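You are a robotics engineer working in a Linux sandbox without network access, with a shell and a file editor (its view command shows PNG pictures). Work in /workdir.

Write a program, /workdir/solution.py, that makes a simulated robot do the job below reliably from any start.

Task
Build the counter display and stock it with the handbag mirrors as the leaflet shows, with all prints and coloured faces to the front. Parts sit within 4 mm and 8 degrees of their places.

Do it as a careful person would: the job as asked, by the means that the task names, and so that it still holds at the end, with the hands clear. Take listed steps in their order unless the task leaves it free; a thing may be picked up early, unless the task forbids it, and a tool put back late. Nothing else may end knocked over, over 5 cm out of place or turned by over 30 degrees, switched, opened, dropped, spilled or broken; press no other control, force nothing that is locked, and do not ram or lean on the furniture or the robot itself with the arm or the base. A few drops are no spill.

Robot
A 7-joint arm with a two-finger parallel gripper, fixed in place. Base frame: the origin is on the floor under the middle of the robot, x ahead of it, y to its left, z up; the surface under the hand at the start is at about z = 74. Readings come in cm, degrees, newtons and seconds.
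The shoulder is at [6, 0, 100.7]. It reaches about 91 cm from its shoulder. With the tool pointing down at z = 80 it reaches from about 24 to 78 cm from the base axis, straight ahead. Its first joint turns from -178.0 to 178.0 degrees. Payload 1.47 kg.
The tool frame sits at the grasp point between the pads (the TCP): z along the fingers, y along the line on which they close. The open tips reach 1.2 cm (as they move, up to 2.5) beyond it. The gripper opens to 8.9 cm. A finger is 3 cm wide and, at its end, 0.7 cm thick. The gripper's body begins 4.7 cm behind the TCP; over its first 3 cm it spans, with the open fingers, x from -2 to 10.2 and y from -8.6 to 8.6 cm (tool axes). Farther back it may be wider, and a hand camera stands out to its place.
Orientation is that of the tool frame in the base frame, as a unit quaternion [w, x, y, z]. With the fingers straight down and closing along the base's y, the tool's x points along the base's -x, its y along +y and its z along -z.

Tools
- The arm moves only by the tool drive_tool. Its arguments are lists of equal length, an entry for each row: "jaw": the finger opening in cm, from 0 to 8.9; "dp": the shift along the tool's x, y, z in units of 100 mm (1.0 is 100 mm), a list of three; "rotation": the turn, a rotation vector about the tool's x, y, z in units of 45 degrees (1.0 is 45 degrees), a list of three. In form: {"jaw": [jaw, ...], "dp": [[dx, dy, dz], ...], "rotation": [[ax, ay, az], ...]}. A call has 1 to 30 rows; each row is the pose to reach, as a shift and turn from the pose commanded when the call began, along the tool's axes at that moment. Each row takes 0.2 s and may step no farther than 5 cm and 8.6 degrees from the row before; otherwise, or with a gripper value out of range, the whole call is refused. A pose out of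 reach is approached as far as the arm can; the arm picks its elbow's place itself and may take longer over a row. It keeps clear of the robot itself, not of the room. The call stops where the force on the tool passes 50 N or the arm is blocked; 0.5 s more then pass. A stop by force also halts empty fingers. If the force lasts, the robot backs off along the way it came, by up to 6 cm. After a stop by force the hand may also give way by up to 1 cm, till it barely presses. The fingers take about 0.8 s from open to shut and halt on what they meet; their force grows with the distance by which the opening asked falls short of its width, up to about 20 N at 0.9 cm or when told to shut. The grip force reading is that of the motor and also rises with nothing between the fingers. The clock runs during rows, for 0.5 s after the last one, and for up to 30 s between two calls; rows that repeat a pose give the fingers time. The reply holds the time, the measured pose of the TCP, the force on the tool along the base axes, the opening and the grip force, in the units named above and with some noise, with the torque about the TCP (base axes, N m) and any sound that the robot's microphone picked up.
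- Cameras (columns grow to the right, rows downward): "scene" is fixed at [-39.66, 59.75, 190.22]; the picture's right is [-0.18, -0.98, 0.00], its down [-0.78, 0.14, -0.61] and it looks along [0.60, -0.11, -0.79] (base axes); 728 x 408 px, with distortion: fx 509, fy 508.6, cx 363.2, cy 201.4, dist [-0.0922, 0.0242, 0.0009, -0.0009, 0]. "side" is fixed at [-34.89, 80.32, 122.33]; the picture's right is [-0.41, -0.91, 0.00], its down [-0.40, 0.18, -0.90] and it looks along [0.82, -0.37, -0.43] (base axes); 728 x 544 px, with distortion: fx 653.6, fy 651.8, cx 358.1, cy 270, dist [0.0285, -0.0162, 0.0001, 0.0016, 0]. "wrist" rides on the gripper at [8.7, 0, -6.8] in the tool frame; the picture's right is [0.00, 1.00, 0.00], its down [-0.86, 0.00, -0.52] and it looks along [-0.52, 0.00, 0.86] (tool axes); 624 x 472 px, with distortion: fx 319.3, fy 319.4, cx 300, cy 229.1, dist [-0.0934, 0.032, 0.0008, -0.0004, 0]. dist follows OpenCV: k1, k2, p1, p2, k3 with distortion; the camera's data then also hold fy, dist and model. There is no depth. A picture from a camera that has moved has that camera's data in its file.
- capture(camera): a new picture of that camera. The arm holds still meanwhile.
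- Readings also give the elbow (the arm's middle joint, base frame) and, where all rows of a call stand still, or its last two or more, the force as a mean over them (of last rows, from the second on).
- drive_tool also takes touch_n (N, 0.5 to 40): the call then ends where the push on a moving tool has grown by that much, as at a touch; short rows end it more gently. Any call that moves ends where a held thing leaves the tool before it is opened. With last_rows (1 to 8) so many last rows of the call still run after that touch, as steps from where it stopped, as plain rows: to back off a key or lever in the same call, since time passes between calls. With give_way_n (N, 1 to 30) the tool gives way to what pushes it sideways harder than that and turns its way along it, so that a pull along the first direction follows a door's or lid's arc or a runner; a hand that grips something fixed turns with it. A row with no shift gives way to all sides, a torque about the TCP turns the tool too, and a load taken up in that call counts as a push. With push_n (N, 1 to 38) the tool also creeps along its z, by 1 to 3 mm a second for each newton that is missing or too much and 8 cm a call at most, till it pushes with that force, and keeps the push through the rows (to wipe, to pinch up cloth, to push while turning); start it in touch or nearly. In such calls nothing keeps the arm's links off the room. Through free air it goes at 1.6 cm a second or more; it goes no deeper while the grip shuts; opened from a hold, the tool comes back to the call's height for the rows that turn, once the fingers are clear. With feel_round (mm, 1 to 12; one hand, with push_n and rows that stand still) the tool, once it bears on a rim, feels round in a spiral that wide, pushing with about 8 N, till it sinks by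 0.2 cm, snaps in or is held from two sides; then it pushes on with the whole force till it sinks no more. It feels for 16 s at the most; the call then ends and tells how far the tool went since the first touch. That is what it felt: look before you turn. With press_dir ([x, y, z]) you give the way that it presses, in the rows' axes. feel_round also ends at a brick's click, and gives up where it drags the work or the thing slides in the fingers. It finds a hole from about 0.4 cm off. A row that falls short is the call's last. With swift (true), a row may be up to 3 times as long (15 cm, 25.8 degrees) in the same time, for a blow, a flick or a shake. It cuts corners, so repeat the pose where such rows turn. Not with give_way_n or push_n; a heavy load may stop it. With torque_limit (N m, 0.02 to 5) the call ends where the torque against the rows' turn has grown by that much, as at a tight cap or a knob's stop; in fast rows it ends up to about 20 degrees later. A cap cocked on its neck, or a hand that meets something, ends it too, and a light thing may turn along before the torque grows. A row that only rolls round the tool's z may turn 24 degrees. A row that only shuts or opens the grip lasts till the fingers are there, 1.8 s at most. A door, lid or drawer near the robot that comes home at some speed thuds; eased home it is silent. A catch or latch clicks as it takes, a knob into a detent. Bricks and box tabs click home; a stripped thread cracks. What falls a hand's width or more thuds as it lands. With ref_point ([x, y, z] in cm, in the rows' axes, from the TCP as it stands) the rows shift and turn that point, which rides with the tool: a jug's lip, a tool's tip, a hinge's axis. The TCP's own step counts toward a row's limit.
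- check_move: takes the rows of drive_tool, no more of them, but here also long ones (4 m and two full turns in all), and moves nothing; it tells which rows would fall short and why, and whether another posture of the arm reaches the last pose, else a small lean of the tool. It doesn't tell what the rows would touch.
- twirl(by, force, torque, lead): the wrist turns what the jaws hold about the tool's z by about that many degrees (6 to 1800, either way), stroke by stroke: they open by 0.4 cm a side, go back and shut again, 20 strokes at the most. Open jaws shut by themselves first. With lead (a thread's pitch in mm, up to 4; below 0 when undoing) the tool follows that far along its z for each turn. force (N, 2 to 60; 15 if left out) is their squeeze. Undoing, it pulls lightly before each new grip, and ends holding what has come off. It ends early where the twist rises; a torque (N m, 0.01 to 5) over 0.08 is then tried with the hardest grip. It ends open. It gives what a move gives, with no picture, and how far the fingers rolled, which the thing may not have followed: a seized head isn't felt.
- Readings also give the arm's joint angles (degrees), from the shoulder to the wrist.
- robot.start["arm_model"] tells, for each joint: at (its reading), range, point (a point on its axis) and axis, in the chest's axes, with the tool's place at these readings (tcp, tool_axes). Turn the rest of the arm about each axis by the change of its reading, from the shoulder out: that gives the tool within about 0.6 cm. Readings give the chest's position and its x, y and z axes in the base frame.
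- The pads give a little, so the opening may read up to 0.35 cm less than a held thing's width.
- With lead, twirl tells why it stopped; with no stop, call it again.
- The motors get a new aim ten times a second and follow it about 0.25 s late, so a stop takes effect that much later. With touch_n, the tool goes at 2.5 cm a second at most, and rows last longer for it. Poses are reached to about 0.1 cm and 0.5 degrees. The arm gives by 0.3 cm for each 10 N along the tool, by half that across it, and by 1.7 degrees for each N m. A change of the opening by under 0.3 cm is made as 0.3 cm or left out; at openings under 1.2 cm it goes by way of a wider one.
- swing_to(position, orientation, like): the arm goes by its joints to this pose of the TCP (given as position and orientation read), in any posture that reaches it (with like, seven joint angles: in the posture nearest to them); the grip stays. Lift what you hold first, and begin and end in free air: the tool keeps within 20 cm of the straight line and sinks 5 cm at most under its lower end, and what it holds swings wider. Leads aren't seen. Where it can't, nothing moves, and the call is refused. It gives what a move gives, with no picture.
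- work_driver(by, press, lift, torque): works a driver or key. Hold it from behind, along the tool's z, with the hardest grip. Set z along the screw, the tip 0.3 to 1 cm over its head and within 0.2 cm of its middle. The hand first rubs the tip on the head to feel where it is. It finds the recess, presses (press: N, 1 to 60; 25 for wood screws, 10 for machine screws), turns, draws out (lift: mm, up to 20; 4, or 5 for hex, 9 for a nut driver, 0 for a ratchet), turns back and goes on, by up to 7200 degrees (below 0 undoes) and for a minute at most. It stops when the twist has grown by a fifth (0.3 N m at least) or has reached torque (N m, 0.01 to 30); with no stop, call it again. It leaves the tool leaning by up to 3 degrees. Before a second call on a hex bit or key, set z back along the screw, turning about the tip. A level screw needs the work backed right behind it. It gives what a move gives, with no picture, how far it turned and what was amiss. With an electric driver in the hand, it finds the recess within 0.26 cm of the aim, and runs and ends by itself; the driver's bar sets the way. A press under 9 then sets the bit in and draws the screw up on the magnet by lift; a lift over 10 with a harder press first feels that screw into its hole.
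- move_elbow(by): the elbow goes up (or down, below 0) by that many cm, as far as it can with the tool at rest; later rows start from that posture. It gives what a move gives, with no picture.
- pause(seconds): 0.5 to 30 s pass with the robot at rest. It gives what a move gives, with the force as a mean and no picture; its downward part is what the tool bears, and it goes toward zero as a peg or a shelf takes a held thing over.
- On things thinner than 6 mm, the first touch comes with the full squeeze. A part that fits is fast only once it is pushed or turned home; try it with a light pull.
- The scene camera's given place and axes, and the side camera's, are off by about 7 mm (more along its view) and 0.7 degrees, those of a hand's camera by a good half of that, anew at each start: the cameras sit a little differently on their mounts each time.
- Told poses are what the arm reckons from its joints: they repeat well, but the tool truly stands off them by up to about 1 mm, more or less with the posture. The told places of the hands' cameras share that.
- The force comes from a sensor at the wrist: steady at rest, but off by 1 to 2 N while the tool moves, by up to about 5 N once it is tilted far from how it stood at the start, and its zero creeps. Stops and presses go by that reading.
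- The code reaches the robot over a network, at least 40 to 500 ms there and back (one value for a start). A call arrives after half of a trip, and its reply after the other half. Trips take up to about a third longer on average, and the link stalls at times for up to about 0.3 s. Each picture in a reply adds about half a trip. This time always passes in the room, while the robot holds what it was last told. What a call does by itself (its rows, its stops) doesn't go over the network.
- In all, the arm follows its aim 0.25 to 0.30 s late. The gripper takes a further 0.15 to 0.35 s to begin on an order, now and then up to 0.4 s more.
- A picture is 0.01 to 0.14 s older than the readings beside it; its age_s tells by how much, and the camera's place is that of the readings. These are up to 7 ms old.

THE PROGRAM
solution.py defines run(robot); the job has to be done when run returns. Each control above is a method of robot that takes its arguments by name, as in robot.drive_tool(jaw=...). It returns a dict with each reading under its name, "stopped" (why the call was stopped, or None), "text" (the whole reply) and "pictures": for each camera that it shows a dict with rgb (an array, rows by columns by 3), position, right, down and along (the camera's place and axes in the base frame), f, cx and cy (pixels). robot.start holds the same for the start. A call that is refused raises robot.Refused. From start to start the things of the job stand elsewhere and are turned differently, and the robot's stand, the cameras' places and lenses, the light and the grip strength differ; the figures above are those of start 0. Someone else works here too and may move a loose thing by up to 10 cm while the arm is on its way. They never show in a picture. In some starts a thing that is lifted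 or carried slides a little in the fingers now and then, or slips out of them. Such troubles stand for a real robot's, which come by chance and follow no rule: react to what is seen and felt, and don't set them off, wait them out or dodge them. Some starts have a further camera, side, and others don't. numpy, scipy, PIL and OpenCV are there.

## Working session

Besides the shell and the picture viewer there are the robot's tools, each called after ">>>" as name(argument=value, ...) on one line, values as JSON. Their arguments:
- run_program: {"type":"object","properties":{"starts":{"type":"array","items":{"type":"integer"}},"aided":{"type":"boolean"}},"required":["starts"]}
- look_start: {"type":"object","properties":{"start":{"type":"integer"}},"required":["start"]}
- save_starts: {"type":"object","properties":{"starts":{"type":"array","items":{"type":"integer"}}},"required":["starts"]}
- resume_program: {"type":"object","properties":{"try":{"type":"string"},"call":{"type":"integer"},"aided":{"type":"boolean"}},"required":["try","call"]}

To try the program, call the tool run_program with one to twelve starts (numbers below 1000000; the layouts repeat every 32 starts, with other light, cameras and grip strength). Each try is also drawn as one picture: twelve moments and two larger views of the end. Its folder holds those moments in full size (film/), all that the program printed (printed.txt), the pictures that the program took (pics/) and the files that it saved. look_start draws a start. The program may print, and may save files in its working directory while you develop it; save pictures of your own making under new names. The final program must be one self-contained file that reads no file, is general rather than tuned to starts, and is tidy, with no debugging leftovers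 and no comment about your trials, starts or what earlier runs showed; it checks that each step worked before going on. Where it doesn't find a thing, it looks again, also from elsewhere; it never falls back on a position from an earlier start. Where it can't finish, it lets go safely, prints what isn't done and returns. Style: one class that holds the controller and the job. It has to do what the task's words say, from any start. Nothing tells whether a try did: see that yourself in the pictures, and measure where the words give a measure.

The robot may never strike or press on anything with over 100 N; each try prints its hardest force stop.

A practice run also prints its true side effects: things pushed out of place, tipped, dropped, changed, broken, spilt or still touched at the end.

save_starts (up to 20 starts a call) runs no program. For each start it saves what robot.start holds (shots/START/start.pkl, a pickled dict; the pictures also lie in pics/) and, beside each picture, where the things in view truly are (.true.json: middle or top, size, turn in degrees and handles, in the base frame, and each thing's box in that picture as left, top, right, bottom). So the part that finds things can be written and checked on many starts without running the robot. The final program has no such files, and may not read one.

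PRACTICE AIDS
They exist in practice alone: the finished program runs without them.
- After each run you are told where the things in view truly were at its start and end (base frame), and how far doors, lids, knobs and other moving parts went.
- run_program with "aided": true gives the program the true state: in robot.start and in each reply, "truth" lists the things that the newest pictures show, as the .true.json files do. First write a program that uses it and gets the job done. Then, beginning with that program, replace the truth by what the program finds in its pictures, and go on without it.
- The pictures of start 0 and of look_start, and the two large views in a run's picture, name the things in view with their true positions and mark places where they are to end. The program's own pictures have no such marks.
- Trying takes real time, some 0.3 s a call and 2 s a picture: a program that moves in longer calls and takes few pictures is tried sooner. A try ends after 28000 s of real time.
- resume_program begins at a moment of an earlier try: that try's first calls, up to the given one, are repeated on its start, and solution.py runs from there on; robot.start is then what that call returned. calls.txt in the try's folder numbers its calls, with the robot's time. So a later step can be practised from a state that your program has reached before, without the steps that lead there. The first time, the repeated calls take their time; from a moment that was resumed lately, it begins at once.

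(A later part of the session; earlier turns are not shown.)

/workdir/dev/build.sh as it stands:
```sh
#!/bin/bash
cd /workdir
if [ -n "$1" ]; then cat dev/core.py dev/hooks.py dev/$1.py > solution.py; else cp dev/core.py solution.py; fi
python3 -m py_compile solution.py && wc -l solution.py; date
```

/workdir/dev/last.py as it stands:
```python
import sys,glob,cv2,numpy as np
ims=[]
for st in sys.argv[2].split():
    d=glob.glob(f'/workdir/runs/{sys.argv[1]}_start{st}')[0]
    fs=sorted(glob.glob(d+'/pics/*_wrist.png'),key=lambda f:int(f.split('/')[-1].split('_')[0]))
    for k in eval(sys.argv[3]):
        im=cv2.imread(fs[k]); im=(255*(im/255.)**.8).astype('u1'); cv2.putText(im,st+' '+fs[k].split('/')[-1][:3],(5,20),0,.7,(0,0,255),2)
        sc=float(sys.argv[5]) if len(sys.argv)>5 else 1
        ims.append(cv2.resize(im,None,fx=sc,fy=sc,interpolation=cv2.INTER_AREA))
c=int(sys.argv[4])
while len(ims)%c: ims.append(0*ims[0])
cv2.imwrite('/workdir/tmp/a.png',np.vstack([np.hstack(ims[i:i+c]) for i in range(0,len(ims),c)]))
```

```bash
cd /workdir && grep -n -i "side" runs/029_start136/log.txt | cut -c1-220 | head -60
```

```text
29:== left side t 78.4
30: plan side -> left side cost 0.43 pinch [0.0, 3.7, 6.2] w 0.8 gcost 0 look [-0.    0.98  0.17] z [-0.    0.17 -0.98] worldz [ 0.08  0.16 -0.98] -> [-0.06  0.16 -0.98] open 2.4 1.4s
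32:   fit side+0 v[13] share 0.94 n 167 d [0.02, 0.02, -0.0, 0.13, -0.19, -0.14] 0.0s
35:   fit side+0 v[14] share 0.88 n 121 d [-0.0, 0.01, -0.01, -0.05, 0.04, -0.01] 0.0s
37:   fit side*+0 v[15] share 0.88 n 84 d [-0.05, -0.02, -0.02, -0.13, -0.17, 0.05] 0.4s
38:   fit side*+0 v[15] share 0.90 n 83 d [-0.07, -0.02, -0.62, -0.13, -0.1, 0.06] 0.1s
40:   fit side*+0 v[16] share 0.54 n 83 d [0.0, -0.03, 0.0, 0.04, 0.01, -0.08] 0.1s
41:   fit side*+0 v[16] share 0.63 n 89 d [0.0, -0.03, 0.41, 0.09, 0.65, -0.03] 0.1s
42:   fit side*+0 v[16] share 0.93 n 87 d [-0.35, 0.01, 0.44, 0.09, 7.29, -0.79] 0.1s
45:   fit side*+0 v[17] share 0.94 n 87 d [-0.0, 0.0, 0.0, 0.02, -0.02, -0.08] 0.1s
46:   fit side*+0 v[17] share 0.63 n 88 d [0.01, -0.03, 0.33, 0.04, 0.87, -0.04] 0.1s
52:   fit side+0 v[18] share 0.94 n 193 d [0.0, -0.03, -0.01, -0.09, -0.06, -0.37] 0.0s
54:== right side t 121.0
55: plan side -> right side cost 1.90 pinch [0.0, -3.6, 1.6] w 0.8 gcost 0.8 look [-0.    0.98  0.17] z [-0.    0.17 -0.98] worldz [ 0.08  0.16 -0.98] -> [-0.06  0.16 -0.98] open 2.4 0.3s
57:   fit side+0 v[19] share 0.91 n 150 d [0.03, 0.04, 0.0, 0.29, -0.3, -0.27] 0.0s
60:   fit side+0 v[20] share 0.75 n 88 d [-0.0, -0.02, -0.05, -0.23, 0.07, 0.04] 0.0s
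62:   fit side*+0 v[21] share 0.65 n 69 d [-0.02, -0.01, -0.01, 0.06, -0.06, 0.02] 0.1s
63:   fit side*+0 v[21] share 0.66 n 69 d [-0.03, -0.01, -0.61, 0.06, -0.14, 0.01] 0.0s
65:   fit side*+0 v[22] share 0.73 n 68 d [-0.04, -0.03, 0.01, 0.11, -0.1, 0.14] 0.0s
66:   fit side*+0 v[22] share 0.76 n 69 d [-0.05, -0.03, -0.59, 0.12, -0.23, 0.1] 0.0s
69:   fit side*+0 v[23] share 0.77 n 69 d [-0.04, -0.03, 0.01, 0.09, -0.05, 0.14] 0.0s
70:   fit side*+0 v[23] share 0.74 n 69 d [-0.08, -0.03, -0.63, 0.12, -0.52, 0.13] 0.0s
75:   fit side*+0 v[24] share 0.73 n 69 d [-0.02, -0.03, -0.0, 0.04, -0.02, 0.17] 0.0s
76:   fit side*+0 v[24] share 0.76 n 69 d [-0.09, -0.03, -0.67, 0.07, -0.74, 0.18] 0.0s
82:   fit side*+0 v[25] share 0.78 n 69 d [-0.02, -0.03, -0.01, 0.06, -0.06, 0.16] 0.0s
83:   fit side*+0 v[25] share 0.74 n 69 d [-0.09, -0.03, -0.67, 0.05, -0.75, 0.18] 0.0s
89:   fit side*+0 v[26] share 0.73 n 69 d [-0.04, -0.03, 0.01, 0.05, -0.05, 0.13] 0.0s
90:   fit side*+0 v[26] share 0.73 n 70 d [-0.09, -0.03, -0.67, 0.04, -0.75, 0.18] 0.0s
95:   fit side*+0 v[27] share 0.73 n 69 d [-0.04, -0.03, 0.01, 0.04, -0.05, 0.14] 0.0s
96:   fit side*+0 v[27] share 0.76 n 70 d [-0.1, -0.03, -0.67, 0.05, -0.8, 0.18] 0.0s
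101:   fit side*+0 v[28] share 0.72 n 69 d [-0.02, -0.03, 0.0, 0.02, 0.01, 0.15] 0.0s
102:   fit side*+0 v[28] share 0.76 n 70 d [-0.1, -0.03, -0.68, 0.05, -0.8, 0.17] 0.0s
108:   fit side+0 v[29] share 0.94 n 119 d [-0.01, -0.01, 0.0, -0.03, 0.1, 0.23] 0.0s
119:   fit side+0 v[33] share 0.00 n 0 d [0.0, 0.0, 0.0, -0.0, 0.0, -0.0] 0.0s
120:   fit side+0 v[33] share 0.00 n 0 d [0.0, 0.0, 0.0, 0.0, 0.0, 0.0] 0.0s
125:   fit side+0 v[34] share 0.99 n 15 d [-0.01, 0.04, 0.0, -0.11, -0.06, 0.01] 0.0s
126:   fit side+0 v[34] share 0.00 n 0 d [0.0, 0.0, 0.0, -0.0, -0.0, -0.0] 0.0s
145:   fit side+0 v[39] share 0.00 n 0 d [0.0, -0.0, 0.0, -0.0, -0.0, 0.0] 0.0s
146:   fit side+0 v[39] share 0.00 n 0 d [0.0, 0.0, 0.0, -0.0, -0.0, 0.0] 0.0s
151:   fit side+0 v[40] share 0.00 n 0 d [0.0, -0.0, 0.0, 0.0, -0.0, 0.0] 0.0s
152:   fit side+0 v[40] share 0.00 n 0 d [-0.0, 0.0, -0.0, -0.0, 0.0, -0.0] 0.0s
171:   fit side+0 v[45] share 0.00 n 0 d [0.0, 0.0, 0.0, 0.0, -0.0, 0.0] 0.0s
172:   fit side+0 v[45] share 0.00 n 0 d [0.0, 0.0, 0.0, 0.0, -0.0, -0.0] 0.0s
177:   fit side+0 v[46] share 0.00 n 0 d [-0.0, 0.0, 0.0, 0.0, -0.0, -0.0] 0.0s
178:   fit side+0 v[46] share 0.00 n 0 d [0.0, 0.0, 0.0, 0.0, 0.0, 0.0] 0.0s
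```

```bash
cd /workdir && sed -n 54,110p runs/029_start136/log.txt | cut -c1-260
```

```text
== right side t 121.0
 plan side -> right side cost 1.90 pinch [0.0, -3.6, 1.6] w 0.8 gcost 0.8 look [-0.    0.98  0.17] z [-0.    0.17 -0.98] worldz [ 0.08  0.16 -0.98] -> [-0.06  0.16 -0.98] open 2.4 0.3s
   fit parts rack+3 v[19] share 0.93 n 278 d [0.01, 0.01, 0.04, 0.06, -0.1, -0.07] 0.1s
   fit side+0 v[19] share 0.91 n 150 d [0.03, 0.04, 0.0, 0.29, -0.3, -0.27] 0.0s
     glide 0.5 {'touch_n': 6} err [0.0, 0.08, -0.04, -0.1, -0.13, -0.02] F [ 0.   0.  -0.5]
   fit parts rack+3 v[20] share 0.81 n 157 d [0.01, -0.01, -0.01, 0.02, 0.01, 0.09] 0.1s
   fit side+0 v[20] share 0.75 n 88 d [-0.0, -0.02, -0.05, -0.23, 0.07, 0.04] 0.0s
     shut 0.82 27.6 [-0.01 -0.01 -0.23]
   fit side*+0 v[21] share 0.65 n 69 d [-0.02, -0.01, -0.01, 0.06, -0.06, 0.02] 0.1s
   fit side*+0 v[21] share 0.66 n 69 d [-0.03, -0.01, -0.61, 0.06, -0.14, 0.01] 0.0s
   fit base+1 v[22] share 0.97 n 83 d [-0.06, -0.05, -0.03, 0.04, -0.0, 0.06] 0.1s
   fit side*+0 v[22] share 0.73 n 68 d [-0.04, -0.03, 0.01, 0.11, -0.1, 0.14] 0.0s
   fit side*+0 v[22] share 0.76 n 69 d [-0.05, -0.03, -0.59, 0.12, -0.23, 0.1] 0.0s
     glide 0.5 {'touch_n': 8} err [-0.0, 0.0, -0.03, -0.05, -0.25, 0.01] F [ 0.3  0.  -0.6]
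   fit base+1 v[23] share 0.94 n 72 d [0.06, -0.02, 0.01, 0.03, -0.03, 0.02] 0.1s
   fit side*+0 v[23] share 0.77 n 69 d [-0.04, -0.03, 0.01, 0.09, -0.05, 0.14] 0.0s
   fit side*+0 v[23] share 0.74 n 69 d [-0.08, -0.03, -0.63, 0.12, -0.52, 0.13] 0.0s
     glide 0.5 {'touch_n': 8} err [0.04, -0.05, 0.04, -0.06, -0.23, -0.14] F [ 0.5  0.1 -1.1]
   reply t 155.2 stopped in row 11: the force on the tool changed by as much as was ask []
     glide 0.1 {'touch_n': 5} err [-0.02, 0.0, 1.62, 0.01, -0.15, 0.02] F [-0.2  0.1 -0.1]
   fit base+1 v[24] share 0.95 n 70 d [-0.01, 0.02, -0.0, 0.02, -0.04, 0.16] 0.3s
   fit side*+0 v[24] share 0.73 n 69 d [-0.02, -0.03, -0.0, 0.04, -0.02, 0.17] 0.0s
   fit side*+0 v[24] share 0.76 n 69 d [-0.09, -0.03, -0.67, 0.07, -0.74, 0.18] 0.0s
     glide 0.5 {'touch_n': 8} err [0.01, 0.03, 0.08, -0.06, 0.19, 0.23] F [ 0.4  0.  -0.9]
     glide 0.5 {'touch_n': 8} err [-0.01, 0.03, 0.01, -0.06, 0.19, 0.23] F [ 0.4  0.2 -0.4]
   reply t 162.4 stopped in row 10: the force on the tool changed by as much as was ask []
     glide 0.1 {'touch_n': 5} err [-0.03, 0.03, 1.71, -0.32, 0.23, 0.24] F [-0.3 -0.4 -0.3]
   fit base+1 v[25] share 0.94 n 71 d [0.0, 0.0, -0.01, 0.04, -0.04, -0.02] 0.3s
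   fit side*+0 v[25] share 0.78 n 69 d [-0.02, -0.03, -0.01, 0.06, -0.06, 0.16] 0.0s
   fit side*+0 v[25] share 0.74 n 69 d [-0.09, -0.03, -0.67, 0.05, -0.75, 0.18] 0.0s
     glide 0.5 {'touch_n': 8} err [0.04, -0.01, -0.02, -0.01, -0.11, 0.25] F [ 0.3  0.2 -0.7]
     glide 0.5 {'touch_n': 8} err [0.05, -0.05, 0.01, -0.01, -0.11, 0.25] F [ 0.5  0.  -0.9]
   reply t 169.6 stopped in row 10: the force on the tool changed by as much as was ask []
     glide 0.1 {'touch_n': 5} err [0.01, -0.02, 1.66, 0.08, -0.17, 0.24] F [ 0.4 -0.4  0. ]
   fit base+1 v[26] share 0.95 n 70 d [-0.01, -0.02, 0.0, 0.02, -0.02, -0.02] 0.1s
   fit side*+0 v[26] share 0.73 n 69 d [-0.04, -0.03, 0.01, 0.05, -0.05, 0.13] 0.0s
   fit side*+0 v[26] share 0.73 n 70 d [-0.09, -0.03, -0.67, 0.04, -0.75, 0.18] 0.0s
     glide 0.5 {'touch_n': 8} err [-0.01, -0.08, -0.02, -0.01, -0.11, 0.25] F [ 0.8  0.6 -0.6]
   reply t 175.8 stopped in row 12: the force on the tool changed by as much as was ask []
     glide 0.1 {'touch_n': 5} err [-0.04, 0.0, 1.6, -0.01, -0.11, 0.25] F [0.5 0.4 0.2]
   fit base+1 v[27] share 0.95 n 70 d [-0.0, 0.01, 0.02, 0.02, -0.01, 0.04] 0.2s
   fit side*+0 v[27] share 0.73 n 69 d [-0.04, -0.03, 0.01, 0.04, -0.05, 0.14] 0.0s
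   fit side*+0 v[27] share 0.76 n 70 d [-0.1, -0.03, -0.67, 0.05, -0.8, 0.18] 0.0s
     glide 0.5 {'touch_n': 8} err [0.07, 0.06, 0.03, -0.02, -0.09, 0.29] F [ 0.5  0.3 -0.8]
   reply t 181.9 stopped in row 11: the force on the tool changed by as much as was ask []
     glide 0.1 {'touch_n': 5} err [0.08, 0.06, 1.76, -0.02, -0.09, 0.29] F [0.6 0.6 0.2]
   fit base+1 v[28] share 0.94 n 70 d [-0.01, 0.0, 0.01, 0.02, 0.01, -0.01] 0.1s
   fit side*+0 v[28] share 0.72 n 69 d [-0.02, -0.03, 0.0, 0.02, 0.01, 0.15] 0.0s
   fit side*+0 v[28] share 0.76 n 70 d [-0.1, -0.03, -0.68, 0.05, -0.8, 0.17] 0.0s
     glide 0.5 {'touch_n': 8} err [0.09, -0.01, -0.03, -0.04, -0.09, 0.24] F [ 0.5  0.2 -0.6]
   reply t 189.8 stopped in row 20: the force on the tool changed by as much as was ask []
     glide 0.1 {'touch_n': 5} err [0.1, -0.0, 0.77, -0.04, -0.09, 0.24] F [0.3 0.4 0.2]
     seated [-0.03, -0.05, -0.03, -0.02, -0.08, 0.25]
   fit base+2 v[29] share 0.89 n 226 d [0.08, -0.0, -0.05, 0.19, -0.09, 0.06] 0.2s
   fit side+0 v[29] share 0.94 n 119 d [-0.01, -0.01, 0.0, -0.03, 0.1, 0.23] 0.0s

== bottom step t 193.4
```

```bash
cd /workdir && python3 dev/last.py 029 "136 137 138 139 140 141 142 143 144 145 146 147" "[-5]" 3 0.65
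```

```text
(no output)
```

View /workdir/tmp/a.png

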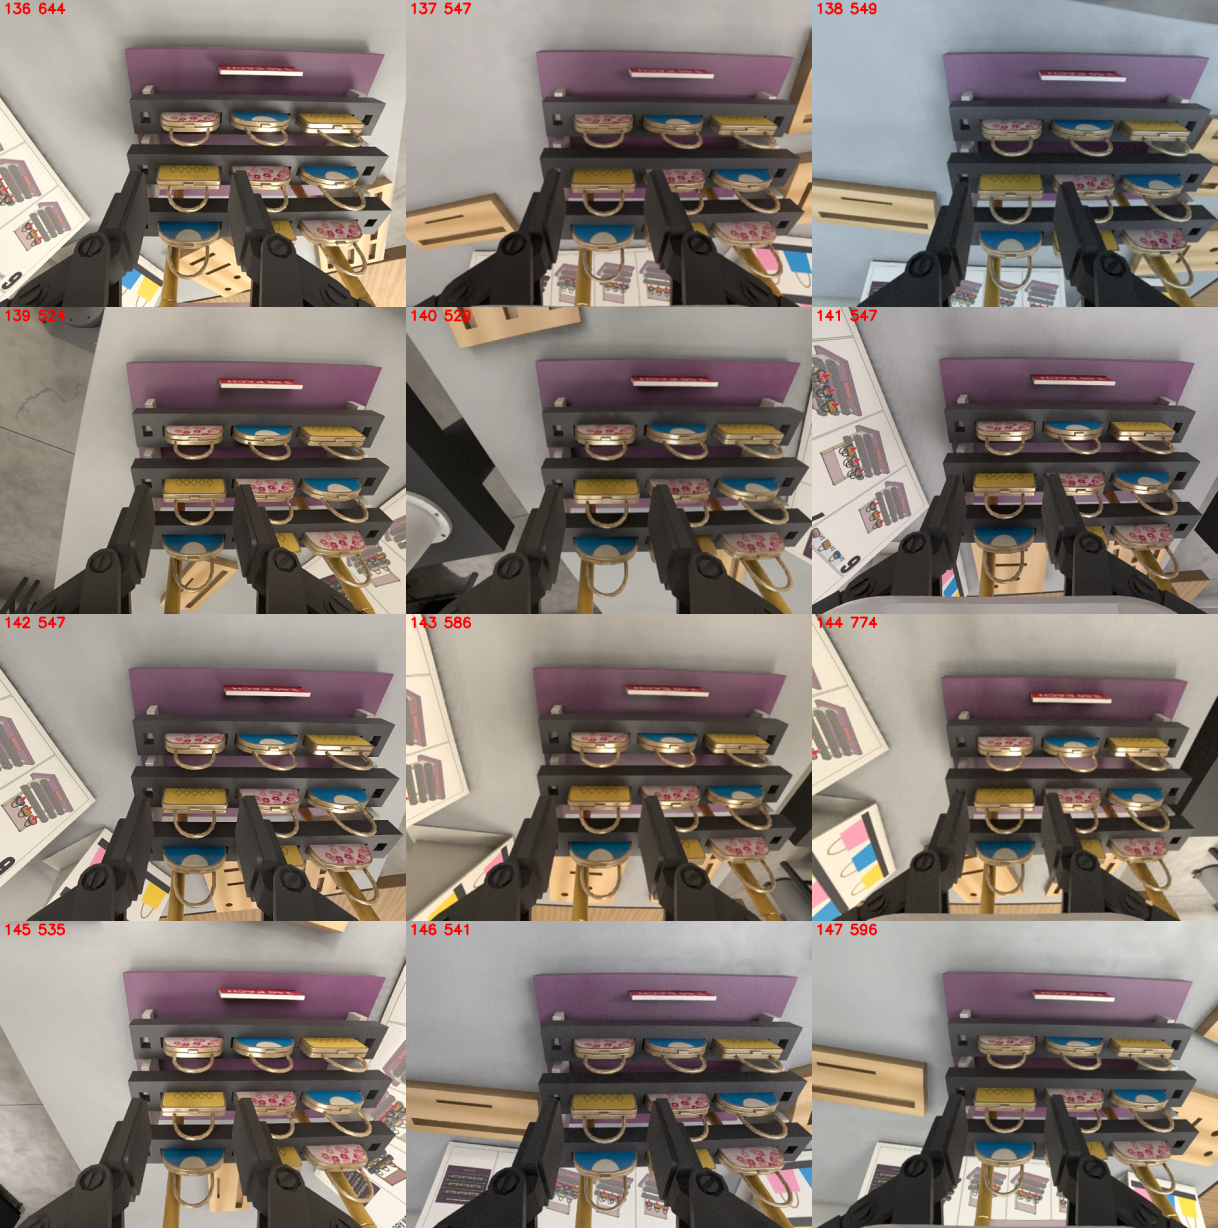

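```bash
cd /workdir && dev/build.sh && cmp solution.py dev/core.py && echo same && cp dev/core.py dev/core_030.py; grep -n -E "open\(|truth|pickle|imwrite|import " solution.py
```

```text
1806 solution.py
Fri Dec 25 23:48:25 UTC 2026
same
7:from collections import Counter
8:from contextlib import suppress
9:from functools import lru_cache
10:from itertools import product
11:from types import SimpleNamespace
13:import cv2
14:import numpy as np
15:from scipy.spatial import cKDTree
16:from scipy.spatial.transform import Rotation
```

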